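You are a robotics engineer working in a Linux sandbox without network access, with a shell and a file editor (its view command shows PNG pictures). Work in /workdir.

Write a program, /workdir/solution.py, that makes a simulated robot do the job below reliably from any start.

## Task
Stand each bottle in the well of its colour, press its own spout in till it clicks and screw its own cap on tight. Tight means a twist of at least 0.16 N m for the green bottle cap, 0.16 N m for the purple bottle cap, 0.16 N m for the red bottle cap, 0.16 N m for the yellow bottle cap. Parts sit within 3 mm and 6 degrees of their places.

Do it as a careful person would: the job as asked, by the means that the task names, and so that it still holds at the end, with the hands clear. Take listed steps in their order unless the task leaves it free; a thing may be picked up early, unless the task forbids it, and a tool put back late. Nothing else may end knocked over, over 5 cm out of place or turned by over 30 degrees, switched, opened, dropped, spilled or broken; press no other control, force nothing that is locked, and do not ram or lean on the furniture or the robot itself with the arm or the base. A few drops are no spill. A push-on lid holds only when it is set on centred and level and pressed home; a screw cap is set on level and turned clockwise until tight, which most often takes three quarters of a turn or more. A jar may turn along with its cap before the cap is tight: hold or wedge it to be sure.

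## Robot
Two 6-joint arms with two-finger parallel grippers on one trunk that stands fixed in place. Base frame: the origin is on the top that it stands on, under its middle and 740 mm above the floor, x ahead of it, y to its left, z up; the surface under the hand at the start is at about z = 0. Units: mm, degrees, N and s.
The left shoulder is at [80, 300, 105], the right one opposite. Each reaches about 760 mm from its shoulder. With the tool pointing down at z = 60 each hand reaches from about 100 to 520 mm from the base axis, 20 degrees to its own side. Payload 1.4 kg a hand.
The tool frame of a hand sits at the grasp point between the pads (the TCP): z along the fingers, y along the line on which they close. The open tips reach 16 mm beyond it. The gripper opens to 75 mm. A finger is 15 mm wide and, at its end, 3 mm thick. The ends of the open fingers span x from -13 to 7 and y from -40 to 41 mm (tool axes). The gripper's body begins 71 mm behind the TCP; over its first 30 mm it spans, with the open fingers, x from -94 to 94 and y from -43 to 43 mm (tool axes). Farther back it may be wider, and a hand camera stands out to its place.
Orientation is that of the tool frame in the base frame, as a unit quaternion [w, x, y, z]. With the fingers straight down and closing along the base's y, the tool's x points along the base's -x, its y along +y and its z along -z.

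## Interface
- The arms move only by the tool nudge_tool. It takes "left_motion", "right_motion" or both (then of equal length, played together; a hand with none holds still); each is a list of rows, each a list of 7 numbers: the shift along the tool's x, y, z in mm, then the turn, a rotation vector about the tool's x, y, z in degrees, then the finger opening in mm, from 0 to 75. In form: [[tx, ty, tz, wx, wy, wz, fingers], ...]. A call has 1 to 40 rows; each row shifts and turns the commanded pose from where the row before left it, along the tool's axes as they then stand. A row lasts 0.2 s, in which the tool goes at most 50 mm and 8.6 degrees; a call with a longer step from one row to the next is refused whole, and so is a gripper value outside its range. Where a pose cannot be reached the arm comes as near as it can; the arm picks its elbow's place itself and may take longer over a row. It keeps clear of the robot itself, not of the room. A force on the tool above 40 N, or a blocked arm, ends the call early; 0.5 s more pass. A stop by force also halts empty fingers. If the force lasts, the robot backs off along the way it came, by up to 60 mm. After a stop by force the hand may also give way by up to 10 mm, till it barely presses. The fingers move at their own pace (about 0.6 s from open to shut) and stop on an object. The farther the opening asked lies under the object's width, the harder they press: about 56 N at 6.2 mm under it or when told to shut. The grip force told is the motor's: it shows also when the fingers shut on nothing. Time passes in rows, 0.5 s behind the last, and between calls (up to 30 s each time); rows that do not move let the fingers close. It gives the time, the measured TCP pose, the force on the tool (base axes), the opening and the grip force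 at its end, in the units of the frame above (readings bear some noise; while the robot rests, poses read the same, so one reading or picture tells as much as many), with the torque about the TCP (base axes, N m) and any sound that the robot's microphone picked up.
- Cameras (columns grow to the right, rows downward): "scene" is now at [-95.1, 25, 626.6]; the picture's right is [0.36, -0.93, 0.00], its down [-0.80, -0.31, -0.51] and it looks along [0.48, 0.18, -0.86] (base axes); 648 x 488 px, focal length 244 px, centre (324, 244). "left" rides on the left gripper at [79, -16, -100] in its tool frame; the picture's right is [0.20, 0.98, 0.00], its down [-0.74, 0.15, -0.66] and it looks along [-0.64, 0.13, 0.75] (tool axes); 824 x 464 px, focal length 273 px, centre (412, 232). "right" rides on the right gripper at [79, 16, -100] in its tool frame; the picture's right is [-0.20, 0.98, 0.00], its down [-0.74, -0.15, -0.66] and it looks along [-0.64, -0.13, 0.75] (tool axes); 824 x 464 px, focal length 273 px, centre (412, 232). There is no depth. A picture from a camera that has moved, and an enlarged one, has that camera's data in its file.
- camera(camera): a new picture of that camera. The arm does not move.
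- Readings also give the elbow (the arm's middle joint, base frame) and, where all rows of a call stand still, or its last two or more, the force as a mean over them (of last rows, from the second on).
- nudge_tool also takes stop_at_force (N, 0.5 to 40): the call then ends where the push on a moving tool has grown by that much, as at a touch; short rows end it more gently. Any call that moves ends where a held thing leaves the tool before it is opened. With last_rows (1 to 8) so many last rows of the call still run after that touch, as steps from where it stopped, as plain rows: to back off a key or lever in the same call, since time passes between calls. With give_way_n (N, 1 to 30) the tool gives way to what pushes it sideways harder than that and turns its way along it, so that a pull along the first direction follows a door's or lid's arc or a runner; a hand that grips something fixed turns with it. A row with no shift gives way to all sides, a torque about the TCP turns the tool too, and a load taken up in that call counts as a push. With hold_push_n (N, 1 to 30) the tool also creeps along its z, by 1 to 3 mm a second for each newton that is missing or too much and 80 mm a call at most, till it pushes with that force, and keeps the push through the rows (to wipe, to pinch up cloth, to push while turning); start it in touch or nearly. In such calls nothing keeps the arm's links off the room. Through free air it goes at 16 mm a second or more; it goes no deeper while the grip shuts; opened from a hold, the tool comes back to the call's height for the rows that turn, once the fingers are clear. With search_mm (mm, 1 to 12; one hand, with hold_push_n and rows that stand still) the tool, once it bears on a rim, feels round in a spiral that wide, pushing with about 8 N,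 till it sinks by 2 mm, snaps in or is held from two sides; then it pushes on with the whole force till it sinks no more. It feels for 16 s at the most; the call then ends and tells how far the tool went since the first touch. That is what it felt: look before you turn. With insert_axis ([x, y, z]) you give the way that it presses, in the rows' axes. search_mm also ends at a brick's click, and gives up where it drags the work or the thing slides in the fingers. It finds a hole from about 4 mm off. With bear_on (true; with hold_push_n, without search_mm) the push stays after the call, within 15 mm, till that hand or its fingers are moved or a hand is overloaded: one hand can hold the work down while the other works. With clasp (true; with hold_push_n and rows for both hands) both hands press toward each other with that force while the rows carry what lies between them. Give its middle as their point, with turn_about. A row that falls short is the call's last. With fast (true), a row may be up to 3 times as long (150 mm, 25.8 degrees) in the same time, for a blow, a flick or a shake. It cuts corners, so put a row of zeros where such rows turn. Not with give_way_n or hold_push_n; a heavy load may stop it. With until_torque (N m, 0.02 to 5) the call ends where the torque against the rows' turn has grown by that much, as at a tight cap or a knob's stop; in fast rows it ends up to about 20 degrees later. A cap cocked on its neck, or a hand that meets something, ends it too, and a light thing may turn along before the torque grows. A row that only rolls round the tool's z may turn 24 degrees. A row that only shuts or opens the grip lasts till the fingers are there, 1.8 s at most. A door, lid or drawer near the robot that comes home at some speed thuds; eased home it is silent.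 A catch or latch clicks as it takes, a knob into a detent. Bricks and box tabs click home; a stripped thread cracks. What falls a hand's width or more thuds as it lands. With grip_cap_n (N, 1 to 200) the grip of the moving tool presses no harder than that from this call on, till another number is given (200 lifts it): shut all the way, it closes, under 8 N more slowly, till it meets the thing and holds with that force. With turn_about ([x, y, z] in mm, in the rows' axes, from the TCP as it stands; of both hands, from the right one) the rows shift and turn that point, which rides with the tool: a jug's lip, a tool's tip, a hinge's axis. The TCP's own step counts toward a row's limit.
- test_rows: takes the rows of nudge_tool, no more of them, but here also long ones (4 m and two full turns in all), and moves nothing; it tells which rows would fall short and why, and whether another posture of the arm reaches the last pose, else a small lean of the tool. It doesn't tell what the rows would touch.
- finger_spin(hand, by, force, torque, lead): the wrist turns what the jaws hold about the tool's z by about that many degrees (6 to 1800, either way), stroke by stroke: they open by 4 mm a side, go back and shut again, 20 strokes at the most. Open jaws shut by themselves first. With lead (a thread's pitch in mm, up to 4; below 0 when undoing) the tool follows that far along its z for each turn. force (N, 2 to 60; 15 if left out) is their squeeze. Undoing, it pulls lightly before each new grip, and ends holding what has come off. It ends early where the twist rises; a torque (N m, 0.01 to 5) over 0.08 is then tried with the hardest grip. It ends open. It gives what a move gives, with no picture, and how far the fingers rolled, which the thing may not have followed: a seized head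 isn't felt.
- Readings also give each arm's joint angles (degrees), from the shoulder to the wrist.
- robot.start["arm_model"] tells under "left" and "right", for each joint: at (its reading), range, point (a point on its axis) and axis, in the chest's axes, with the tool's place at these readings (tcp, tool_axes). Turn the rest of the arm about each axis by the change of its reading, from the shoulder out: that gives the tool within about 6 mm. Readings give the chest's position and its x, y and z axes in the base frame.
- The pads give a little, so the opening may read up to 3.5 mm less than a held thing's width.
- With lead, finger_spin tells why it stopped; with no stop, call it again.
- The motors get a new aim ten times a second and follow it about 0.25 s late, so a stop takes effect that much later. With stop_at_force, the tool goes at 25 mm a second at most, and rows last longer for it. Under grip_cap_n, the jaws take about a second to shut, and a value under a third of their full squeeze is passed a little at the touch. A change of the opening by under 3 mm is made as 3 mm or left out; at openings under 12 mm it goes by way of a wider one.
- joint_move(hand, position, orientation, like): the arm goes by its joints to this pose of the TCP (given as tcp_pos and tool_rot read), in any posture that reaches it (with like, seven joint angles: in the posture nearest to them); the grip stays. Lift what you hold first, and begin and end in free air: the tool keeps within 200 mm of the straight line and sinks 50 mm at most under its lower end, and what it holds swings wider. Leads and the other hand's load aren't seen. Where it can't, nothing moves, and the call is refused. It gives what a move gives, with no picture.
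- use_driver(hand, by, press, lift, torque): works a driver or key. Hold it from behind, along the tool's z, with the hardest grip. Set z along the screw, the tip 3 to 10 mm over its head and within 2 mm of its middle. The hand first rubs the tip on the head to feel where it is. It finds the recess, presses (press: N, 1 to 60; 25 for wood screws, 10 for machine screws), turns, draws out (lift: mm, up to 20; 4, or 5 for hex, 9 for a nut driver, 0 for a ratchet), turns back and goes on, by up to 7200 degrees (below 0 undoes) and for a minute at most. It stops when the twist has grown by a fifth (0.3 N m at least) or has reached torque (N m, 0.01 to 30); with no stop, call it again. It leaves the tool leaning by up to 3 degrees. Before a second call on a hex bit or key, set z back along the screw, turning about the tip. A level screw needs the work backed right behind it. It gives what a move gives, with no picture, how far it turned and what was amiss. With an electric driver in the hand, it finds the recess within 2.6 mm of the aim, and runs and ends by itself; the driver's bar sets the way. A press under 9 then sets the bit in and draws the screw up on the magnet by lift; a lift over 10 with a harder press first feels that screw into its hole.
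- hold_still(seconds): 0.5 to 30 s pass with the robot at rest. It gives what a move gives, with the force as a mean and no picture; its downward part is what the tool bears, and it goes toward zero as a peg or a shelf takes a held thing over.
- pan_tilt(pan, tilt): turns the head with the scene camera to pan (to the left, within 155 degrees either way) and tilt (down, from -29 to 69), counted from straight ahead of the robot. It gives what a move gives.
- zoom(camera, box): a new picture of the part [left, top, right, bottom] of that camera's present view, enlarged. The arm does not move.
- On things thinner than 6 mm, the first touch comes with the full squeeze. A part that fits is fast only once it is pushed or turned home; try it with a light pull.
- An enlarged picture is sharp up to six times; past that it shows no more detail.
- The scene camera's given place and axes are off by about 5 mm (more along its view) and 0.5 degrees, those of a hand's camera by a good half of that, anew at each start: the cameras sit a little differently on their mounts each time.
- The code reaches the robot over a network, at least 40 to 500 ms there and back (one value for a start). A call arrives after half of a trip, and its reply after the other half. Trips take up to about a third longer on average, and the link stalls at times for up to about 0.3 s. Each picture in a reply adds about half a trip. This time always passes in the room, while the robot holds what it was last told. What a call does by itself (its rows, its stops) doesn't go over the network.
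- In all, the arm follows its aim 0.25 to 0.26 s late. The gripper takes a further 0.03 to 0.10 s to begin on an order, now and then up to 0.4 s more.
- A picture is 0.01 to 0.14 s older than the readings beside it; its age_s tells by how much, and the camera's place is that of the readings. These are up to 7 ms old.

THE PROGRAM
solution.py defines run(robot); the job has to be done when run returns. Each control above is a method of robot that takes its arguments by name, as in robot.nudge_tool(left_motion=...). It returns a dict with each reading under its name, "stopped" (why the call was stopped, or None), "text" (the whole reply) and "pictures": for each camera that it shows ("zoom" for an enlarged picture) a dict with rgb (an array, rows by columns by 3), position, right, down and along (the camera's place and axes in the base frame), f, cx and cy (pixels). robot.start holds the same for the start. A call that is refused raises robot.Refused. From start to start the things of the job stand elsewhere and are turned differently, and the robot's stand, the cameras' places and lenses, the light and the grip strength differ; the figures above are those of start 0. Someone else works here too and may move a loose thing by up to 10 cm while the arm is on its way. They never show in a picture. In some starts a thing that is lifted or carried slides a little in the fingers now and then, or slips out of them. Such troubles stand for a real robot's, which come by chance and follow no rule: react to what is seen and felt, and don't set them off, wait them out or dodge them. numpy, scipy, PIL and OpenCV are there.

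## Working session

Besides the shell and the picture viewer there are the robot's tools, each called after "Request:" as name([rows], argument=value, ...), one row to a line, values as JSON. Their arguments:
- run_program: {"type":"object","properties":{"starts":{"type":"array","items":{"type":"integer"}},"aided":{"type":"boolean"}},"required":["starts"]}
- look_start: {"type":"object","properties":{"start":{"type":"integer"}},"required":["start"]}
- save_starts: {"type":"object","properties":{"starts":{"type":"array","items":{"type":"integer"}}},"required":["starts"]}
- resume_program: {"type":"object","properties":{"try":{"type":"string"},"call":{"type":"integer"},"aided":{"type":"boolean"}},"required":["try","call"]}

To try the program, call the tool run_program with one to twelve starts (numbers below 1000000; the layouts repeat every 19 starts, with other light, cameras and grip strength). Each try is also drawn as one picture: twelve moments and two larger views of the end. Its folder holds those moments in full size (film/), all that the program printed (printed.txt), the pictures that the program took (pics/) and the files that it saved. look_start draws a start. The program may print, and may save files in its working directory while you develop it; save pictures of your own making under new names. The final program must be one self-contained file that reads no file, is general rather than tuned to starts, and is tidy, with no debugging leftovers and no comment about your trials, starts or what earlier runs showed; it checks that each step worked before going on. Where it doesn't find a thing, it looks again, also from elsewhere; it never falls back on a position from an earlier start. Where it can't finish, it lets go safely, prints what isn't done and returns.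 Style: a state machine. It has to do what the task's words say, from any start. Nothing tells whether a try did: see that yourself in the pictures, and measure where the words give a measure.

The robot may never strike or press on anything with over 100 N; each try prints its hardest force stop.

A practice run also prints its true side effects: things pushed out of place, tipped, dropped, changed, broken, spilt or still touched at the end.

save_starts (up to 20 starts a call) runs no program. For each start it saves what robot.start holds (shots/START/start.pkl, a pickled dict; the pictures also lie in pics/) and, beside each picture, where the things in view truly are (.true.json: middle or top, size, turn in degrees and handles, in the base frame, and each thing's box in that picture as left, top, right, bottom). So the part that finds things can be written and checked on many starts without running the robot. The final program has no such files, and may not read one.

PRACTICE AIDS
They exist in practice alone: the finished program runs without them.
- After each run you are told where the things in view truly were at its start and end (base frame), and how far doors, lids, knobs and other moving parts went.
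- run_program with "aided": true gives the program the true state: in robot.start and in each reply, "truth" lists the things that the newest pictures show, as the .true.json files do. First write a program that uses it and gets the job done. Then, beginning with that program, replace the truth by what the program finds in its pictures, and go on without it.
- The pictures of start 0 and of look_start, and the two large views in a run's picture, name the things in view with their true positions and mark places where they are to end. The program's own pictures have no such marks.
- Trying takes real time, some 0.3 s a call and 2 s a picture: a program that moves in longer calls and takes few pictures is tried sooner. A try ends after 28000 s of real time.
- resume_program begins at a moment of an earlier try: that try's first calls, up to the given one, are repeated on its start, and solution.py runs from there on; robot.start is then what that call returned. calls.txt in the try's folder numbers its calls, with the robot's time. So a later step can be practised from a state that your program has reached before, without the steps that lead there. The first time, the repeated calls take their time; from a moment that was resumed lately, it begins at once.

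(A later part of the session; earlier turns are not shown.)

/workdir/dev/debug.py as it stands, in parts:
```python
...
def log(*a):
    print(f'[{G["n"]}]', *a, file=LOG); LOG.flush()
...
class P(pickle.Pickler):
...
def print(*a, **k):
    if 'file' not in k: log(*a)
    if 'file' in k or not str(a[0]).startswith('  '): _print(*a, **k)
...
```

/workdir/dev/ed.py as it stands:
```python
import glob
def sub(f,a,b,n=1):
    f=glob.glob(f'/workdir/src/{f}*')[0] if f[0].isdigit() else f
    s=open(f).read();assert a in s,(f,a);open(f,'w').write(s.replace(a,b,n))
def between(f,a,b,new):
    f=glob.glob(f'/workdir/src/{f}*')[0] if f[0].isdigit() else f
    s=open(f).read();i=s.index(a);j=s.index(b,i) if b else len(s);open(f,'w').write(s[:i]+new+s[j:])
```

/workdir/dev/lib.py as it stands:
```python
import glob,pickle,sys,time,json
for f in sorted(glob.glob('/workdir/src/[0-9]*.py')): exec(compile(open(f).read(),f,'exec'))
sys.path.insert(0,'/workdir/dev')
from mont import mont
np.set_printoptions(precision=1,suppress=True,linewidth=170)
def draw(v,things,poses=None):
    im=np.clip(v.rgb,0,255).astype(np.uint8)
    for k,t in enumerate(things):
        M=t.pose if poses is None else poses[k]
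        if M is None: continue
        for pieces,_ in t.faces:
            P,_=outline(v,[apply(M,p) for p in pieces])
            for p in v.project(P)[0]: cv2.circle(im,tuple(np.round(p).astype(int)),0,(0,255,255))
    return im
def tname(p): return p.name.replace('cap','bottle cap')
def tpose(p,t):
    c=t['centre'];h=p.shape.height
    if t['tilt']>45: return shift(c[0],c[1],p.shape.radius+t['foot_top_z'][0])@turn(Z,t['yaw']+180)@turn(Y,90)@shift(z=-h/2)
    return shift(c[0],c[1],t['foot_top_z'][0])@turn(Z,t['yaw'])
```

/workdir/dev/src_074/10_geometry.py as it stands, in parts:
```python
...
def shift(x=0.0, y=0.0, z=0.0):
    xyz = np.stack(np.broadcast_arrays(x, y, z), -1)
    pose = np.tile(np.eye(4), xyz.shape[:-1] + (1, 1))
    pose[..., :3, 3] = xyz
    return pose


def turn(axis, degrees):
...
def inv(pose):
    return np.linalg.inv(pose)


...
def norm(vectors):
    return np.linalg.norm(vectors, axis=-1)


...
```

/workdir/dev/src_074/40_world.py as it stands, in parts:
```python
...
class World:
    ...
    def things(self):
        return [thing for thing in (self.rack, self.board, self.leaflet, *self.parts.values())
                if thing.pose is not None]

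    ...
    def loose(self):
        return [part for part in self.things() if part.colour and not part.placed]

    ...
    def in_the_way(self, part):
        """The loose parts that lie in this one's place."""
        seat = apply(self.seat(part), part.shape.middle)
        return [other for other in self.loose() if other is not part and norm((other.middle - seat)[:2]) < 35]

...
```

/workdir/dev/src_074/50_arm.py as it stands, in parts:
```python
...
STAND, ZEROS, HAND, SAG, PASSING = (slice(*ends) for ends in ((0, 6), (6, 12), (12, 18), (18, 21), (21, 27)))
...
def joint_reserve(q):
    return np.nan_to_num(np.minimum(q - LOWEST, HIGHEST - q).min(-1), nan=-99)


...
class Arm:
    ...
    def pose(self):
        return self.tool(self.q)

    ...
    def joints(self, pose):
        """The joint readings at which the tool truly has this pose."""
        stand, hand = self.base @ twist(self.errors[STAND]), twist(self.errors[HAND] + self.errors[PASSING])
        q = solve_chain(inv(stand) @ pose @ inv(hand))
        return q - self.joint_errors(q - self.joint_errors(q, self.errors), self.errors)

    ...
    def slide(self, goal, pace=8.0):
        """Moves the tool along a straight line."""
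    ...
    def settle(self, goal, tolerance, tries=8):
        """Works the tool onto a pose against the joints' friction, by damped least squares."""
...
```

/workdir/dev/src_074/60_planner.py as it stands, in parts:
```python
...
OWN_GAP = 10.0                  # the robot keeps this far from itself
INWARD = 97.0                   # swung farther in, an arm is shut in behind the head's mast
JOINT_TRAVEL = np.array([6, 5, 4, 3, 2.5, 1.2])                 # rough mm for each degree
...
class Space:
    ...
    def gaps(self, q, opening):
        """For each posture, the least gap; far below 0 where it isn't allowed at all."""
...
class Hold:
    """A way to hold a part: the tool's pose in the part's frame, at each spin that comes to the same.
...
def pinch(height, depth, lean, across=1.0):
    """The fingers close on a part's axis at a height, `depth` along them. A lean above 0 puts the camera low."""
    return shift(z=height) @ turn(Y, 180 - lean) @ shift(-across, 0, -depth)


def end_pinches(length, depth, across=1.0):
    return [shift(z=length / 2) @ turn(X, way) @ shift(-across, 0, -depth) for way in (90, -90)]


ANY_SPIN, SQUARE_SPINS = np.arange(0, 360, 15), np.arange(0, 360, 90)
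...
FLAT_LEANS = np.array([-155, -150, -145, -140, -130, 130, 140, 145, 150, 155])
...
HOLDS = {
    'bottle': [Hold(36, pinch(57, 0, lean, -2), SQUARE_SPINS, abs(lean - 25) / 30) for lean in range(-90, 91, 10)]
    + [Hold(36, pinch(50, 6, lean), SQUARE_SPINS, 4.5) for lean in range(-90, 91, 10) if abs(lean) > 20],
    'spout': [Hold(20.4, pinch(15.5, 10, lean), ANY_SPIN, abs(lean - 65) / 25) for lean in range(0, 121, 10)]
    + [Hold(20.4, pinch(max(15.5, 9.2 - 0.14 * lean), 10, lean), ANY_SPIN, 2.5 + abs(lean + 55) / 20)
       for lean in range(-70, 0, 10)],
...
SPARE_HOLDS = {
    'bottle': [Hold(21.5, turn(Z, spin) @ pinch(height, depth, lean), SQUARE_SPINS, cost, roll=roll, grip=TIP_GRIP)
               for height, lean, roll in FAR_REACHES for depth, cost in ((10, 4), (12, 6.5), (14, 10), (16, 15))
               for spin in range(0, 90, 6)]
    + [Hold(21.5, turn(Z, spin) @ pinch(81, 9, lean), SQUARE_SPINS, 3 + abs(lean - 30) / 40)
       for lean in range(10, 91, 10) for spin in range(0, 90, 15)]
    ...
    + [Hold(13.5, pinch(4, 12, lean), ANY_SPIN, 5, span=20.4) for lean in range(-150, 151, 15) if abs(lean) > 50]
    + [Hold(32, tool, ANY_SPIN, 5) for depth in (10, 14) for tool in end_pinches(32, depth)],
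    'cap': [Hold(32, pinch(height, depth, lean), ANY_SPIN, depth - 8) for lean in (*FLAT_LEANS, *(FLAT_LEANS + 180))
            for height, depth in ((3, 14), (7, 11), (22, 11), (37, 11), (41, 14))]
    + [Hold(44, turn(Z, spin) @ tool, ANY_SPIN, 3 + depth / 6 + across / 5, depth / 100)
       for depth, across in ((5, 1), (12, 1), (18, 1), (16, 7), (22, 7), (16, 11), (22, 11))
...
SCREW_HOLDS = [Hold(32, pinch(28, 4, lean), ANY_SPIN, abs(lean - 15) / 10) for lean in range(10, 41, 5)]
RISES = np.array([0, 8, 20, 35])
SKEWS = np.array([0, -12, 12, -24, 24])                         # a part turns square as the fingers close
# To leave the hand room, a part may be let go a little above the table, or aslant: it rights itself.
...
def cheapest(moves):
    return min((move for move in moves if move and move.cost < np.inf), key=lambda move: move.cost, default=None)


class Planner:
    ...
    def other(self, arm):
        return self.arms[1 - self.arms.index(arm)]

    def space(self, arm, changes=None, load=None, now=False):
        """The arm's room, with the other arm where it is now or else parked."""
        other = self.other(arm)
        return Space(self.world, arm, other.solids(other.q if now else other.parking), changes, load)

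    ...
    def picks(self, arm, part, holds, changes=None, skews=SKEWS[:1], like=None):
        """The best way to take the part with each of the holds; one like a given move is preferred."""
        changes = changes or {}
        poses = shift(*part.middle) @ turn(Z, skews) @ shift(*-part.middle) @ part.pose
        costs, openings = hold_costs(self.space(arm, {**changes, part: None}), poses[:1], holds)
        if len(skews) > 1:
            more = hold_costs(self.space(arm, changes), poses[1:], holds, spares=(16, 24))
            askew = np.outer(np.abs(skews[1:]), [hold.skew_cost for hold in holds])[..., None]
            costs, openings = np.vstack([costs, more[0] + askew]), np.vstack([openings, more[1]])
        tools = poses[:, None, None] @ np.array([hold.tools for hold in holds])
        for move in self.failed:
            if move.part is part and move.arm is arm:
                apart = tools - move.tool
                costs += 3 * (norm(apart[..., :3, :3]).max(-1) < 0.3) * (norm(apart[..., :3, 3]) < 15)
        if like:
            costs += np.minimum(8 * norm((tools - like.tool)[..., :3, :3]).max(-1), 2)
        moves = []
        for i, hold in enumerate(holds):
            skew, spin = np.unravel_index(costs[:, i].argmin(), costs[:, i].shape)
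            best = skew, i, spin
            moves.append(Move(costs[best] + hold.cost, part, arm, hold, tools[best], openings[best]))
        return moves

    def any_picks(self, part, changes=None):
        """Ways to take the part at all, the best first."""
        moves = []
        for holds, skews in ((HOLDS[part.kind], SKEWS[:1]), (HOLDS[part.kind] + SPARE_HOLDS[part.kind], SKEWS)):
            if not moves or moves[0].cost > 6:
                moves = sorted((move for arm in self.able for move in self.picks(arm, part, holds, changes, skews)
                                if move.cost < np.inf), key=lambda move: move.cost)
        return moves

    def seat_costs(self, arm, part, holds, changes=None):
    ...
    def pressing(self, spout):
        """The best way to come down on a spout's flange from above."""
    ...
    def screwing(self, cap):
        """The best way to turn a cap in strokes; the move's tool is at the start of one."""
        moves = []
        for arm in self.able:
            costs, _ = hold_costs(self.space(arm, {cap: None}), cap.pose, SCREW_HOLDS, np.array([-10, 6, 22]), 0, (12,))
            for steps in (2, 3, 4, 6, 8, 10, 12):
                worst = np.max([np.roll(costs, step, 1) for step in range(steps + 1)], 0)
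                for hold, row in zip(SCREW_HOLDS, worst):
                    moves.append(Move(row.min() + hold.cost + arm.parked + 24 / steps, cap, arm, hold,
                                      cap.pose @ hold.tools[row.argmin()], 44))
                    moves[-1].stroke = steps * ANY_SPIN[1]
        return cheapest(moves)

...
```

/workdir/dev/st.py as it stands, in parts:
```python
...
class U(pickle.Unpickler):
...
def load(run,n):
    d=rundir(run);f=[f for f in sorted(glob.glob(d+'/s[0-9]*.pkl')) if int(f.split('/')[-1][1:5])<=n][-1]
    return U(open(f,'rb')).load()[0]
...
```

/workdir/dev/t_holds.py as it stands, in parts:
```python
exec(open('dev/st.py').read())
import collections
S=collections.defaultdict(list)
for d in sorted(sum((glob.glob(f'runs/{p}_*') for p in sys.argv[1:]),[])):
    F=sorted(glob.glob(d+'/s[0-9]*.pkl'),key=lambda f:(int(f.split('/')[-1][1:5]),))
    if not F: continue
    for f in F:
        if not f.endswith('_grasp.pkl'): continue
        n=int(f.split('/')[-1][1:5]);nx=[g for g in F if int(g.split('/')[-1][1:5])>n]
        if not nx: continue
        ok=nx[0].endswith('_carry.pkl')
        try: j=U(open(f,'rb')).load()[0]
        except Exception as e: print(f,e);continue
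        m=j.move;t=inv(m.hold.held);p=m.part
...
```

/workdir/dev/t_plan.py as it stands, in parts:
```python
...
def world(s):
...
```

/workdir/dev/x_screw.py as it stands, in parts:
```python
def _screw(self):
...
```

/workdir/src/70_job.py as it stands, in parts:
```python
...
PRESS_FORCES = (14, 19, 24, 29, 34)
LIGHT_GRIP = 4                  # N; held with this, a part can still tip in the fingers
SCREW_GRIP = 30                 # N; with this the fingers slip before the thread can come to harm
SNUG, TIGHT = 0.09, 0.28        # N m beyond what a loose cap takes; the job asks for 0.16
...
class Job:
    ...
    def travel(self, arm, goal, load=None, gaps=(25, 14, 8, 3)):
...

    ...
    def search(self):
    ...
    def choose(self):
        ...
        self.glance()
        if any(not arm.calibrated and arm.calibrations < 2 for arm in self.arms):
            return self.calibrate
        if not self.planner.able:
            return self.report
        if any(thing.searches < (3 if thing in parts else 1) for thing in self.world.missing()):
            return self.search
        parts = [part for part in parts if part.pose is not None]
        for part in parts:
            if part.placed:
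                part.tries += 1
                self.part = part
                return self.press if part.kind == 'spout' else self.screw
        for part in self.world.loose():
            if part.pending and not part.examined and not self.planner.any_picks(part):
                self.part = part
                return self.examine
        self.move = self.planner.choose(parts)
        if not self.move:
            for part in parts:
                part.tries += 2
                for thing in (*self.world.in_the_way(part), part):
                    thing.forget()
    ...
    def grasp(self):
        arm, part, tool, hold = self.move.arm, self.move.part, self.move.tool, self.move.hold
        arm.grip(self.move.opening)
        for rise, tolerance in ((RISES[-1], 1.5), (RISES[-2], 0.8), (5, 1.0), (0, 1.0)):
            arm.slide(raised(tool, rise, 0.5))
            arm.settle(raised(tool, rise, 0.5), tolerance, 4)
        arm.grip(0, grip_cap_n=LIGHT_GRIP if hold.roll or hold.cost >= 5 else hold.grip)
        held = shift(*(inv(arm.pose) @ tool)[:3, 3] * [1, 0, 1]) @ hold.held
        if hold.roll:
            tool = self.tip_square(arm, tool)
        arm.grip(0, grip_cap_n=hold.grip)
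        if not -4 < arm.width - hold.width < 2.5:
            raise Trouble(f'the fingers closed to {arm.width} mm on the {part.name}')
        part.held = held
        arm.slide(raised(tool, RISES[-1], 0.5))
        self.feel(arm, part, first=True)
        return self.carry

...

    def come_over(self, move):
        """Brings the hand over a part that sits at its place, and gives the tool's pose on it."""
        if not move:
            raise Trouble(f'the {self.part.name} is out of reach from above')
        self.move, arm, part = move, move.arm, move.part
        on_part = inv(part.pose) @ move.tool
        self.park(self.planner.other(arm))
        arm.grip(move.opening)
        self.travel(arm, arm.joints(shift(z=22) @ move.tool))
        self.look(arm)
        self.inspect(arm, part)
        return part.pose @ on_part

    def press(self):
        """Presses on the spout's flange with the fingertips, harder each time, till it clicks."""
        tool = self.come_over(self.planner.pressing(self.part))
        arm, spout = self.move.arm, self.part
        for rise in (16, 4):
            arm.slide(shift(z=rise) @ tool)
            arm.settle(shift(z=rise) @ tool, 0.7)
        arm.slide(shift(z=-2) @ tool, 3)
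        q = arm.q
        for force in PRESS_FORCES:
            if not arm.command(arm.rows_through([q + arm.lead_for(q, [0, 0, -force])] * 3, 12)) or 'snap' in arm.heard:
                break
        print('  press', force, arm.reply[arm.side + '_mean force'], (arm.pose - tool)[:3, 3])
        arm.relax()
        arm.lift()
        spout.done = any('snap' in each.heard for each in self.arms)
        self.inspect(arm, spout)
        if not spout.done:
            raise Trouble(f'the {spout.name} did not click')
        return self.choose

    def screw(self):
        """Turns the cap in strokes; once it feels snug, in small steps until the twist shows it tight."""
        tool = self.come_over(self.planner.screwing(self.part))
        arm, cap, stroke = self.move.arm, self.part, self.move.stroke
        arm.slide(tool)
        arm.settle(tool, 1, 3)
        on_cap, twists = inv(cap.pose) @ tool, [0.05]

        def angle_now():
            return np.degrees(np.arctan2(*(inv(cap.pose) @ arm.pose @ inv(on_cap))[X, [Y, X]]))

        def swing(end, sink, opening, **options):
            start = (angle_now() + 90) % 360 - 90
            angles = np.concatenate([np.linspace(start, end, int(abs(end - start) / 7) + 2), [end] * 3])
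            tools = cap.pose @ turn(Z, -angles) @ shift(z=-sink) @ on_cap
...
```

Request:
resume_program(try="075_start211", call=695)

```text
start 211: the program ran to its end; ended at 1279 s after 17 calls; force stops 0; side effects: none; picture: runs/077_start211/film.png
truly, at the start (base frame, mm): green bottle middle [202.0, -108.0, 44.0], turned 128.0 degrees; purple bottle middle [169.0, 34.0, 44.0], turned -168.0 degrees; red bottle middle [410.0, -373.0, 44.0], turned -10.0 degrees; yellow bottle middle [241.0, -323.0, 44.0], turned 63.0 degrees; green spout middle [552.0, -340.0, 11.0], turned 57.0 degrees; green bottle cap middle [397.0, -148.0, 16.0], turned 56.0 degrees; purple spout middle [687.0, -335.0, 11.0], turned 21.0 degrees; purple bottle cap middle [472.0, -174.0, 16.0], turned 59.0 degrees; red spout middle [736.0, -425.0, 11.0], turned 11.0 degrees; red bottle cap middle [679.0, -492.0, 16.0], turned -88.0 degrees; yellow spout middle [465.0, -589.0, 11.0], turned -44.0 degrees; yellow bottle cap middle [734.0, -569.0, 16.0], turned 146.0 degrees; spout board middle [543.0, -532.0, 8.0], turned -45.0 degrees; bottle leaflet middle [584.0, -19.0, 133.0], turned -39.0 degrees
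truly, at the end (base frame, mm): green bottle middle [304.0, -180.0, 52.0], turned 132.0 degrees; purple bottle middle [355.0, -231.0, 52.0], turned 132.0 degrees; red bottle middle [407.0, -281.0, 52.0], turned 45.0 degrees; yellow bottle middle [458.0, -333.0, 52.0], turned 45.0 degrees; green bottle cap middle [304.0, -180.0, 101.0], turned 149.0 degrees; purple bottle cap middle [355.0, -231.0, 101.0], turned 163.0 degrees; red spout middle [407.0, -281.0, 102.0], turned 56.0 degrees; red bottle cap middle [755.0, -502.0, 16.0], turned -29.0 degrees; yellow spout middle [458.0, -333.0, 102.0], turned -120.0 degrees; yellow bottle cap middle [734.0, -569.0, 16.0], turned 146.0 degrees; spout board middle [543.0, -532.0, 8.0], turned -45.0 degrees
grasp: the fingers closed to 0.0 mm on the red cap
calls 712 done gb pb rb yb gc pc gs ps rs ys
```

```bash
cd /workdir && python - <<'E'
exec(open('dev/ed.py').read())
sub('70',"LIGHT_GRIP if hold.roll or hold.cost >= 5 else hold.grip","LIGHT_GRIP if hold.roll or hold.cost >= SHAKY else hold.grip")
sub('70',"""LIGHT_GRIP = 4                  # N; held with this, a part can still tip in the fingers
""","""LIGHT_GRIP = 4                  # N; with this the fingers close slowly, and a part can still tip in them
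SHAKY = 5                       # from this cost on, a hold may squeeze its part away
""")
sub('60',"""    + [Hold(32, tool, ANY_SPIN, 5) for depth in (10, 14) for tool in end_pinches(32, depth)],
    'cap': [Hold(32, pinch(height, depth, lean), ANY_SPIN, depth - 8) for lean in (*FLAT_LEANS, *(FLAT_LEANS + 180))
            for height, depth in ((3, 14), (7, 11), (22, 11), (37, 11), (41, 14))]
""","""    + [Hold(32, tool, ANY_SPIN, 5, 1 / 3) for depth in (10, 14) for tool in end_pinches(32, depth)],
    'cap': [Hold(32, pinch(height, depth, lean), ANY_SPIN, depth - 8, 1 / 2 if depth > 11 else 1 / 8)
            for lean in (*FLAT_LEANS, *(FLAT_LEANS + 180))
            for height, depth in ((3, 14), (7, 11), (22, 11), (37, 11), (41, 14))]
""")
sub('60',"""        for part in parts:
            staged = None if self.world.in_the_way(part) else self.staged(part)
            if staged and (not move or part is move.part and staged.cost < move.cost):
                return staged
        if move:
            return move
""","""        free = [move.part] if move else [part for part in parts if not self.world.in_the_way(part)]
        move = cheapest([move, *map(self.staged, free)])
        if move:
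            return move
""")
sub('60',"np.array([-10, 6, 22]), 0, (12,))","SCREW_RISES, 0, (12,))")
sub('60',"""RISES = np.array([0, 8, 20, 35])
""","""RISES, SCREW_RISES = np.array([0, 8, 20, 35]), np.array([-10, 6, 20, 32])
""")
sub('70',"""    def come_over(self, move):
        \"\"\"Brings the hand over a part""","""    def come_over(self, move, rise):
        \"\"\"Brings the hand over a part""")
sub('70',"self.travel(arm, arm.joints(shift(z=22) @ move.tool))","self.travel(arm, arm.joints(shift(z=rise) @ move.tool))")
sub('70',"self.come_over(self.planner.pressing(self.part))","self.come_over(self.planner.pressing(self.part), 22)")
sub('70',"self.come_over(self.planner.screwing(self.part))","self.come_over(self.planner.screwing(self.part), SCREW_RISES[-1])")
sub('70',"""        arm.slide(tool)
        arm.settle(tool, 1, 3)
""","""        for rise in (SCREW_RISES[-1] - 2, 0):
            arm.slide(shift(z=rise) @ tool)
            arm.settle(shift(z=rise) @ tool, 1, 3)
""")
E
cat > dev/t_screw.py <<'E'
exec(open('dev/st.py').read())
new=SCREW_RISES
for d in sorted(glob.glob('runs/075*')+glob.glob('runs/074*')):
    out=[]
    for f in sorted(glob.glob(d+'/s*_screw.pkl')):
        j=U(open(f,'rb')).load()[0];r=[]
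        for SCREW_RISES in(np.array([-10,6,22]),new):
            m=j.planner.screwing(j.part);r.append(f'{m.arm.side[0]}{m.stroke}/{m.cost:.1f}' if m else 'None')
        out.append('>'.join(r))
    print(d[5:],*out)
E
python build.py --resume 075_start211 695 --first choose; python dev/t_screw.py
```

```text
['/workdir/runs/075_start211/s0695_grasp.pkl']
074_start199 l120/6.8>l120/7.3 l90/7.4>l90/7.6 l120/6.3>l120/6.6 l120/6.5>l90/6.9
074_start200 l120/6.4>l120/6.9 l120/6.5>l120/6.9 l90/6.9>l90/7.1 l120/6.0>l120/6.5
074_start201 l120/6.9>l120/7.4 l90/7.5>l90/7.6 l120/5.2>l120/5.5 l120/6.4>l90/6.7
074_start202 l150/6.0>l120/6.3 l120/6.2>l120/6.4 l120/5.5>l120/5.9 l120/5.8>l120/6.1
074_start203 l90/7.5>l90/7.6 l120/7.5>l90/7.9 l120/7.5>l90/7.8 l120/7.0>l120/7.5 l120/6.3>l120/6.5
074_start204 r150/4.9>r120/5.2 r150/4.8>r150/5.1 r150/5.0>r120/5.3 r120/6.2>r120/6.6
074_start205 l120/6.4>l120/6.8 l120/6.2>l120/6.4 l150/5.1>l120/5.3 l120/5.6>l120/6.0
074_start207 l150/5.1>l120/5.3 l120/5.5>l120/6.0 l120/6.2>l120/6.4 l120/6.6>l90/6.9
074_start208 l120/7.5>l90/7.8 l90/7.6>l90/7.7 l120/6.4>l120/6.7 l120/6.1>l120/6.6
074_start209 l150/6.1>l120/6.3 l120/6.4>l120/6.8 l150/5.0>l120/5.3 l120/6.3>l90/6.7
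074_start210 l90/6.7>l90/7.0 l120/6.2>l120/6.5 l120/6.3>l120/6.6 l120/6.7>l120/7.1
074_start225 l150/4.8>l150/5.1 l150/4.8>l150/5.0 l150/4.7>l150/4.9 l150/5.8>l150/6.1
075_start211 r150/4.9>r120/5.2 r150/5.8>r150/6.1 r120/5.8>r120/6.3
075_start212 l120/6.4>l120/6.8 l150/4.8>l150/5.1 l90/6.9>l90/7.1 l120/5.2>l120/5.4
075_start214 r180/4.5>r150/4.6 l120/6.3>l90/6.7 r120/6.4>r90/6.8 r150/4.9>r120/5.2
075_start215 l120/6.0>l120/6.5 l150/6.1>l120/6.3 l150/5.8>l150/6.0 l150/5.8>l150/6.1
075_start217 r120/5.3>r120/5.6 r120/6.1>r120/6.5 r120/5.5>r120/5.9 r120/6.9>r120/7.5
075_start219 l120/6.5>l120/6.9 l120/6.4>l120/6.9 l90/6.9>l90/7.1 l120/6.0>l120/6.5
075_start220 l120/6.8>l120/7.3 l120/5.2>l120/5.5 l90/7.4>l90/7.6 l120/6.4>l90/6.8
075_start221 l150/6.1>l120/6.3 l120/6.2>l120/6.5 l120/5.4>l120/5.9 l120/5.8>l120/6.2
075_start222 l90/7.5>l90/7.6 l120/7.7>l90/8.0 l120/7.5>l90/7.9 l120/7.1>l120/7.6 l120/6.3>l120/6.6
075_start223 r150/4.9>r120/5.2 r150/5.8>r150/6.1 r150/4.9>r120/5.2 r120/6.2>r120/6.5
075_start224 l120/6.4>l120/6.8 l120/6.3>l120/6.5 l150/5.1>l120/5.3 l120/5.8>l120/6.1
075_start226 l120/5.2>l120/5.4 l120/6.5>l90/6.8 l120/5.5>l120/5.9 l150/6.2>l120/6.4
```

Request:
resume_program(try="075_start211", call=695)

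```text
start 211: the program ran to its end; ended at 1708 s after 216 calls; force stops 0; side effects: none; picture: runs/078_start211/film.png
truly, at the start (base frame, mm): green bottle middle [202.0, -108.0, 44.0], turned 128.0 degrees; purple bottle middle [169.0, 34.0, 44.0], turned -168.0 degrees; red bottle middle [410.0, -373.0, 44.0], turned -10.0 degrees; yellow bottle middle [241.0, -323.0, 44.0], turned 63.0 degrees; green spout middle [552.0, -340.0, 11.0], turned 57.0 degrees; green bottle cap middle [397.0, -148.0, 16.0], turned 56.0 degrees; purple spout middle [687.0, -335.0, 11.0], turned 21.0 degrees; purple bottle cap middle [472.0, -174.0, 16.0], turned 59.0 degrees; red spout middle [736.0, -425.0, 11.0], turned 11.0 degrees; red bottle cap middle [679.0, -492.0, 16.0], turned -88.0 degrees; yellow spout middle [465.0, -589.0, 11.0], turned -44.0 degrees; yellow bottle cap middle [734.0, -569.0, 16.0], turned 146.0 degrees; spout board middle [543.0, -532.0, 8.0], turned -45.0 degrees; bottle leaflet middle [584.0, -19.0, 133.0], turned -39.0 degrees
truly, at the end (base frame, mm): green bottle middle [304.0, -180.0, 52.0], turned 132.0 degrees; purple bottle middle [355.0, -231.0, 52.0], turned 132.0 degrees; red bottle middle [407.0, -281.0, 52.0], turned 45.0 degrees; yellow bottle middle [457.0, -332.0, 52.0], turned 42.0 degrees; green bottle cap middle [304.0, -180.0, 101.0], turned 149.0 degrees; purple bottle cap middle [355.0, -231.0, 101.0], turned 163.0 degrees; red spout middle [407.0, -281.0, 102.0], turned 56.0 degrees; red bottle cap middle [761.0, -526.0, 16.0], turned 115.0 degrees; yellow bottle cap middle [457.0, -332.0, 101.0], turned 137.0 degrees; spout board middle [543.0, -532.0, 8.0], turned -45.0 degrees
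grasp: the fingers closed to 0.0 mm on the red cap
choose: no way to take the red cap
choose: no way to take the red cap
choose: no way to take the red cap
choose: no way to take the red cap
Not done: red cap
calls 911 done gb pb rb yb gc pc yc gs ps rs ys
```

```bash
cd /workdir && grep -v "] fit" runs/078_start211/log.txt | grep -E "approach|grasp|changed|lay_down" | cut -c1-170; python dev/t_holds.py 078; ls runs/078_start211/*grasp.pkl
```

```text
[697] == approach yellow cap right stage cost 25.1 w32 o39.0 pitch 34 t=0 cpu=5
[706] == approach red cap right stage cost 28.5 w32 o48.0 pitch 35 t=0 cpu=8
[711] == grasp red cap right stage cost 28.4 w32 o56.0 pitch 35 t=0 cpu=13
[727] grasp: the fingers closed to 0.0 mm on the red cap
[730] changed red cap [ 737.4 -521.4   15.9] [ 754.  -529.9   15.9] dot 1.0 ev 1.97
[736] == approach yellow cap right stage cost 17.7 w32 o39.0 pitch 34 t=0 cpu=16
[742] == grasp yellow cap right stage cost 10.9 w32 o39.0 pitch 34 t=0 cpu=16
[761] == lay_down t=1402 cpu=17
[775] == approach yellow cap right  cost 2.6 w32 o46.0 pitch 70 t=0 cpu=18
[781] == grasp yellow cap right  cost 2.8 w32 o46.0 pitch 70 t=0 cpu=18
[896] changed red cap [ 763.8 -528.7   15.8] [ 756.4 -530.2   15.8] dot -0.7 ev 0.55
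('cap', 32, 'n', 0, 'lying') 1 / 1 []
('cap', 32, 6, 0, 'lying') 1 / 1 []
('cap', 32, 6, 24, 'lying') 0 / 1 ['078:211:711']
runs/078_start211/s0711_grasp.pkl
runs/078_start211/s0742_grasp.pkl
runs/078_start211/s0781_grasp.pkl
```

```bash
cd /workdir && grep -n "def loose" -A6 src/40_world.py; grep -n "def obstacles" -A10 src/40_world.py; grep -n "^def " src/10_geometry.py; python - <<'E'
exec(open('dev/ed.py').read())
sub('60',"""        \"\"\"Ways to take the part at all, the best first.\"\"\"
        moves = []
        for holds, skews in ((HOLDS[part.kind], SKEWS[:1]), (HOLDS[part.kind] + SPARE_HOLDS[part.kind], SKEWS)):
            if not moves or moves[0].cost > 6:
                moves = sorted((move for arm in self.able for move in self.picks(arm, part, holds, changes, skews)
                                if move.cost < np.inf), key=lambda move: move.cost)
        return moves
""","""        \"\"\"Ways to take the part at all, the best first. If need be, the fingers may brush a light part aside.\"\"\"
        def found(holds, skews, brushed):
            return sorted((move for arm in self.able
                           for move in self.picks(arm, part, holds, {**brushed, **(changes or {})}, skews)
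                           if move.cost < np.inf), key=lambda move: move.cost)

        ways = {other: other.middle - part.middle for other in self.world.loose() if other.kind != 'bottle'}
        aside = {other: shift(*BRUSH * way / norm(way)) @ other.pose for other, way in ways.items()
                 if 0 < norm(way) < 70}
        moves, all_holds = found(HOLDS[part.kind], SKEWS[:1], {}), HOLDS[part.kind] + SPARE_HOLDS[part.kind]
        if not moves or moves[0].cost > 6:
            moves = found(all_holds, SKEWS, {})
        if aside and (not moves or moves[0].cost > 12):
            moves = found(all_holds, SKEWS, aside)
        return moves
""")
sub('60',"""            askew = np.outer(np.abs(skews[1:]), [hold.skew_cost for hold in holds])[..., None]
""","""            askew = np.outer(np.abs(skews[1:]), [hold.skew_cost for hold in holds])[..., None]
            askew[askew > 9] = np.inf
""")
sub('60',"""INWARD = 97.0 ""","""BRUSH = 4.0                     # a finger may push a light part this far aside
INWARD = 97.0 """)
E
python build.py --resume 075_start211 695 --first choose --stop "state=='fit' and job.move.part.colour=='red'"
```

```text
24:    def loose(self):
25-        return [part for part in self.things() if part.colour and not part.placed]
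26-
27-    def obstacles(self):
28-        """The things to keep off with their poses, the missing ones where they were last."""
29-        return {thing: thing.pose for thing in self.things()} | {thing: thing.last_pose for thing in self.missing()}
30-
27:    def obstacles(self):
28-        """The things to keep off with their poses, the missing ones where they were last."""
29-        return {thing: thing.pose for thing in self.things()} | {thing: thing.last_pose for thing in self.missing()}
30-
31-    def of_kind(self, kind):
32-        return [self.parts[kind, colour] for colour in COLOURS]
33-
34-    def due(self):
35-        """The parts whose turn it is: the bottles, then their spouts, then their caps."""
36-        colours = list(COLOURS)
37-        for kind in ('bottle', 'spout', 'cap'):
25:def shift(x=0.0, y=0.0, z=0.0):
32:def turn(axis, degrees):
41:def make_pose(rotation, position):
47:def twist(step):
52:def untwist(pose):
57:def nudged(pose, step, pivot):
62:def inv(pose):
66:def apply(pose, points):
72:def norm(vectors):
76:def tilt(pose):
81:def grid(*axes):
86:def chain(q):
96:def solve_chain(tool):
['/workdir/runs/075_start211/s0695_grasp.pkl']
```

Request:
resume_program(try="075_start211", call=695)

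```text
start 211: the program ran to its end; ended at 1720 s after 187 calls; force stops 0; side effects: none; picture: runs/079_start211/film.png
truly, at the start (base frame, mm): green bottle middle [202.0, -108.0, 44.0], turned 128.0 degrees; purple bottle middle [169.0, 34.0, 44.0], turned -168.0 degrees; red bottle middle [410.0, -373.0, 44.0], turned -10.0 degrees; yellow bottle middle [241.0, -323.0, 44.0], turned 63.0 degrees; green spout middle [552.0, -340.0, 11.0], turned 57.0 degrees; green bottle cap middle [397.0, -148.0, 16.0], turned 56.0 degrees; purple spout middle [687.0, -335.0, 11.0], turned 21.0 degrees; purple bottle cap middle [472.0, -174.0, 16.0], turned 59.0 degrees; red spout middle [736.0, -425.0, 11.0], turned 11.0 degrees; red bottle cap middle [679.0, -492.0, 16.0], turned -88.0 degrees; yellow spout middle [465.0, -589.0, 11.0], turned -44.0 degrees; yellow bottle cap middle [734.0, -569.0, 16.0], turned 146.0 degrees; spout board middle [543.0, -532.0, 8.0], turned -45.0 degrees; bottle leaflet middle [584.0, -19.0, 133.0], turned -39.0 degrees
truly, at the end (base frame, mm): green bottle middle [304.0, -180.0, 52.0], turned 132.0 degrees; purple bottle middle [355.0, -231.0, 52.0], turned 132.0 degrees; red bottle middle [407.0, -281.0, 52.0], turned 45.0 degrees; yellow bottle middle [457.0, -332.0, 52.0], turned 42.0 degrees; green bottle cap middle [304.0, -180.0, 101.0], turned 149.0 degrees; purple bottle cap middle [355.0, -231.0, 101.0], turned 163.0 degrees; red spout middle [407.0, -281.0, 102.0], turned 56.0 degrees; red bottle cap middle [744.0, -517.0, 16.0], turned 105.0 degrees; yellow bottle cap middle [457.0, -332.0, 101.0], turned 165.0 degrees; spout board middle [543.0, -532.0, 8.0], turned -45.0 degrees
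Not done: red cap
calls 882 done gb pb rb yb gc pc yc gs ps rs ys
```

```bash
cd /workdir && grep -v "] fit" runs/079_start211/log.txt | grep -E "approach|grasp|changed|lay_down" | cut -c1-170; python dev/t_holds.py 079
```

```text
[697] == approach yellow cap right stage cost 20.2 w32 o39.0 pitch 34 t=0 cpu=5
[703] == grasp yellow cap right stage cost 20.3 w32 o39.0 pitch 34 t=0 cpu=9
[724] == lay_down t=1321 cpu=11
[740] == approach yellow cap right  cost 2.9 w32 o46.0 pitch 70 t=0 cpu=13
[746] == grasp yellow cap right  cost 3.0 w32 o46.0 pitch 70 t=0 cpu=13
[838] == approach red cap right stage cost 15.9 w32 o56.0 pitch 34 t=0 cpu=18
[843] == approach red cap right stage cost 16.3 w32 o56.0 pitch 34 t=0 cpu=22
[847] == approach red cap right stage cost 16.2 w32 o56.0 pitch 34 t=0 cpu=26
[851] == approach red cap right stage cost 16.6 w32 o56.0 pitch 34 t=0 cpu=29
[855] == approach red cap right stage cost 16.6 w32 o56.0 pitch 34 t=0 cpu=32
[859] == approach red cap right stage cost 16.2 w32 o56.0 pitch 34 t=0 cpu=36
[863] == approach red cap right stage cost 16.8 w32 o56.0 pitch 34 t=0 cpu=41
[867] == approach red cap right stage cost 16.7 w32 o56.0 pitch 34 t=0 cpu=44
[871] == approach red cap right stage cost 16.2 w32 o56.0 pitch 34 t=0 cpu=48
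[875] == approach red cap right stage cost 16.7 w32 o56.0 pitch 34 t=0 cpu=52
[879] == approach red cap right stage cost 16.6 w32 o56.0 pitch 34 t=0 cpu=56
('cap', 32, 'n', 0, 'lying') 1 / 1 []
('cap', 32, 6, 0, 'lying') 1 / 1 []
```

```bash
cd /workdir && cat > dev/t_moved.py <<'E'
import glob,re,numpy as np
runs=sum((glob.glob(f'runs/{p}_*/log.txt') for p in('045','046','049','052','074','075')),[]);out=[]
for f in runs:
    L=open(f).read().splitlines();bad=-99
    for i,l in enumerate(L):
        n=int(l[1:l.index(']')]) if l.startswith('[') else 0
        if re.search(r'\] (grasp|carry|fit|lay_down): ',l) or '== lay_down' in l: bad=n
        m=re.search(r'changed (\w+ \w+) \[(.*?)\] \[(.*?)\]',l)
        if m:
            a,b=(np.array(m[k].split(),float) for k in(2,3))
            if np.linalg.norm(a-b)>28 and n-bad>25:
                r=lambda p:min(np.hypot(p[0]-60,p[1]-s) for s in(300,-300))
                out.append((round(r(b)),round(r(a)),round(np.linalg.norm(a-b)),m[1],f[5:17],n))
print(len(runs),len(out))
for o in sorted(out)[::-1][:16]: print(o)
print(np.percentile([o[2] for o in out],[0,10,50,90,100]),np.mean([o[0]-o[1] for o in out]))
E
python dev/t_moved.py; cat > dev/t_reach.py <<'E'
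exec(open('dev/st.py').read())
job=load('075_start211',695);P=job.planner;W=job.world;arm=job.arms[1];P.arms[0].calibrated=False
red,yel=W.parts['cap','red'],W.parts['cap','yellow'];yel.pose=shift(-200,300)@yel.pose
sp=W.parts['spout','red']
for part in (red,):
  for head in range(0,181,15):
    row=[]
    for R in range(660,770,10):
        part.pose=shift(60,-300)@turn(Z,-10)@shift(R)@turn(Z,head)@part.shape.rests[0];part.pose=shift(*((shift(60,-300)@turn(Z,-10)@shift(R))[:3,3]-part.middle)*[1,1,0])@part.pose
        ms=P.any_picks(part);row.append(f'{ms[0].cost:4.0f}' if ms else '   -')
    print(f'{head:4d}',*row,part.pose[:3,2].round(1))
E
python dev/t_reach.py
```

```text
72 22
(821, 815, 45, 'yellow bottle', '052_start194', 324)
(821, 804, 35, 'yellow bottle', '052_start194', 335)
(714, 644, 70, 'red cap', '075_start211', 692)
(613, 552, 98, 'purple cap', '052_start190', 48)
(548, 523, 28, 'yellow cap', '045_start146', 341)
(461, 479, 66, 'yellow cap', '045_start150', 626)
(450, 421, 29, 'green cap', '045_start143', 207)
(440, 374, 95, 'green cap', '046_start154', 130)
(420, 449, 29, 'green cap', '045_start143', 205)
(406, 356, 50, 'yellow spout', '074_start210', 111)
(365, 388, 41, 'yellow cap', '045_start149', 121)
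(354, 256, 98, 'purple cap', '049_start167', 555)
(347, 349, 30, 'yellow spout', '052_start191', 34)
(338, 280, 68, 'green cap', '075_start220', 19)
(317, 307, 76, 'red spout', '045_start145', 17)
(298, 317, 85, 'red spout', '045_start145', 27)
[28.  29.  66.  97.7 98. ] 16.59090909090909
   0    4    4    4    4    6    6    9    -    -    -    - [ 1.  -0.2  0. ]
  15    4    4    4    6    6    7   12    -    -    -    - [1.  0.1 0. ]
  30    4    6    6    6    8   12   12   13    -    -    - [0.9 0.3 0. ]
  45    6    6    8    8   11   12   13    -    -    -    - [0.8 0.6 0. ]
  60    7    7   11   11   13    -    -    -    -    -    - [0.6 0.8 0. ]
  75    5    6    7    7   11    -    -    -    -    -    - [0.4 0.9 0. ]
  90    5    5    7    7    7    -    -    -    -    -    - [0.2 1.  0. ]
 105    5    6    7    7   11    -    -    -    -    -    - [-0.1  1.   0. ]
 120    7    7    9   11   11    -    -    -    -    -    - [-0.3  0.9  0. ]
 135    6    6    6    8    8   11   13    -    -    -    - [-0.6  0.8  0. ]
 150    4    6    6    6    6    7   11   14    -    -    - [-0.8  0.6  0. ]
 165    3    3    4    6    6    6    8    -    -    -    - [-0.9  0.4  0. ]
 180    3    3    3    4    6    6    9    -    -    -    - [-1.   0.2  0. ]
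```

```bash
cd /workdir && sed -n '/\[838\]/,/\[851\]/p' runs/079_start211/log.txt | cut -c1-200; ls runs/079_start211/s08[345]*; cat > dev/t_211.py <<'E'
exec(open('dev/st.py').read())
def show(ms):
    for m in ms[:3]:
        t=inv(m.hold.held);print('   cost %.1f w%s open %s'%(m.cost,m.hold.width,m.opening),'tool in part',t[:3,3].round(1),t[:3,2].round(2),'q',m.arm.joints(m.tool).round(0))
for f in sorted(glob.glob('runs/079_start211/s08[345]*pkl')):
    job=U(open(f,'rb')).load()[0];P=job.planner;W=job.world;red=W.parts['cap','red'];a=job.arms[1]
    print(f[-20:],red.middle,red.pose[:3,2].round(2),a.errors[:6],a.errors[PASSING]);show(P.any_picks(red))
E
python dev/t_211.py
```

```text
[838] fit [-0.2 -0.4  0.1  0.  -0.   0. ] [0.7 0.7 0.9] rack:0.45 board:0.97 green bottle:0.31 purple bottle:0.39 red bottle:0.44 yellow bottle:0.43 red cap:0.88
[838] == approach red cap right stage cost 15.9 w32 o56.0 pitch 34 t=0 cpu=18
[841] fit [ 0. -0.  0.  0. -0.  0.] [0.7 0.8 0.6] red cap:0.91
[841] == choose t=0 cpu=18
[843] fit [ 0.1 -0.3 -0.3 -0.  -0.   0. ] [0.7 0.7 0.9] rack:0.46 board:0.96 green bottle:0.34 purple bottle:0.37 red bottle:0.42 yellow bottle:0.44 red cap:0.91
[843] == approach red cap right stage cost 16.3 w32 o56.0 pitch 34 t=0 cpu=22
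[845] fit [ 0.  -0.   0.1  0.  -0.   0. ] [0.8 0.9 0.6] red cap:0.90
[845] == choose t=0 cpu=22
[847] fit [ 0.1 -0.3 -0.2 -0.  -0.   0. ] [0.7 0.7 0.9] rack:0.47 board:0.96 green bottle:0.32 purple bottle:0.36 red bottle:0.44 yellow bottle:0.44 red cap:0.92
[847] == approach red cap right stage cost 16.2 w32 o56.0 pitch 34 t=0 cpu=26
[849] fit [ 0.  -0.   0.1 -0.  -0.   0. ] [0.8 0.9 0.6] red cap:0.91
[849] == choose t=0 cpu=26
[851] fit [ 0.1 -0.3 -0.3 -0.  -0.   0. ] [0.7 0.7 0.9] rack:0.46 board:0.96 green bottle:0.33 purple bottle:0.37 red bottle:0.45 yellow bottle:0.44 red cap:0.92
runs/079_start211/s0835_choose.pkl
runs/079_start211/s0838_approach.pkl
runs/079_start211/s0841_choose.pkl
runs/079_start211/s0843_approach.pkl
runs/079_start211/s0845_choose.pkl
runs/079_start211/s0847_approach.pkl
runs/079_start211/s0849_choose.pkl
runs/079_start211/s0851_approach.pkl
runs/079_start211/s0853_choose.pkl
runs/079_start211/s0855_approach.pkl
runs/079_start211/s0857_choose.pkl
runs/079_start211/s0859_approach.pkl
211/s0835_choose.pkl [ 739.1 -521.    15.8] [-1.  -0.2  0. ] [-5.2  4.6 -1.9 -0.  -0.4 -0.2] [-0.2 -0.1  0.1  0.   0.  -0. ]
1/s0838_approach.pkl [ 739.1 -521.    15.8] [-1.  -0.2  0. ] [-5.2  4.6 -1.9 -0.  -0.4 -0.2] [-0.2 -0.1  0.1  0.   0.  -0. ]
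211/s0841_choose.pkl [ 741.  -520.1   15.8] [-1.  -0.2  0. ] [-5.2  4.5 -1.9 -0.  -0.4 -0.2] [-0.  0. -0. -0. -0.  0.]
1/s0843_approach.pkl [ 741.  -520.1   15.8] [-1.  -0.2  0. ] [-5.2  4.5 -1.9 -0.  -0.4 -0.2] [-0.  0. -0. -0. -0.  0.]
211/s0845_choose.pkl [ 740.9 -520.5   15.8] [-1.  -0.2  0. ] [-5.2  4.5 -1.9 -0.  -0.4 -0.2] [-0.1  0.  -0.  -0.  -0.   0. ]
1/s0847_approach.pkl [ 740.9 -520.5   15.8] [-1.  -0.2  0. ] [-5.2  4.5 -1.9 -0.  -0.4 -0.2] [-0.1  0.  -0.  -0.  -0.   0. ]
211/s0849_choose.pkl [ 740.9 -520.8   15.7] [-1.  -0.2  0. ] [-5.2  4.5 -1.9 -0.  -0.4 -0.2] [-0.1  0.  -0.  -0.  -0.   0. ]
1/s0851_approach.pkl [ 740.9 -520.8   15.7] [-1.  -0.2  0. ] [-5.2  4.5 -1.9 -0.  -0.4 -0.2] [-0.1  0.  -0.  -0.  -0.   0. ]
211/s0853_choose.pkl [ 740.8 -520.7   15.7] [-1.  -0.2  0. ] [-5.2  4.5 -1.9 -0.  -0.4 -0.2] [-0.1  0.  -0.  -0.  -0.   0. ]
1/s0855_approach.pkl [ 740.8 -520.7   15.7] [-1.  -0.2  0. ] [-5.2  4.5 -1.9 -0.  -0.4 -0.2] [-0.1  0.  -0.  -0.  -0.   0. ]
211/s0857_choose.pkl [ 740.4 -521.    15.7] [-1.  -0.2  0. ] [-5.3  4.5 -1.9 -0.  -0.4 -0.2] [ 0. -0.  0. -0. -0.  0.]
1/s0859_approach.pkl [ 740.4 -521.    15.7] [-1.  -0.2  0. ] [-5.3  4.5 -1.9 -0.  -0.4 -0.2] [ 0. -0.  0. -0. -0.  0.]
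```

```bash
cd /workdir && cat > dev/t_211.py <<'E'
exec(open('dev/st.py').read())
job=load('079_start211',841);P=job.planner;W=job.world;red=W.parts['cap','red']
for t in W.things():
    if t is not red:
        ms=P.any_picks(red,{t:None})
        if ms: print('without',t.name,round(ms[0].cost,1))
arm=job.arms[1]
for pitch in (10,15,20,25,30,35,45):
    best=0
    for R in range(700,820,4):
        tools=shift(60,-300)@turn(Z,-10)@shift(R,0,26)@turn(Y,90+pitch)@turn(Z,np.arange(0,360,15))@shift(z=-16)
        q=arm.joints(tools);ok=(P.space(arm,{red:None}).gaps(q,0)>2)&(joint_reserve(q)>0.5)
        if ok.any(): best=R,q[ok][:,5].round(0)
    print(pitch,best)
E
python dev/t_211.py; python build.py
```

```text
10 0
15 (768, array([61.]))
20 (764, array([91.]))
25 (756, array([ 90., -86.]))
30 (752, array([ 105., -101.]))
35 (740, array([-101.]))
45 (708, array([-100.]))
```

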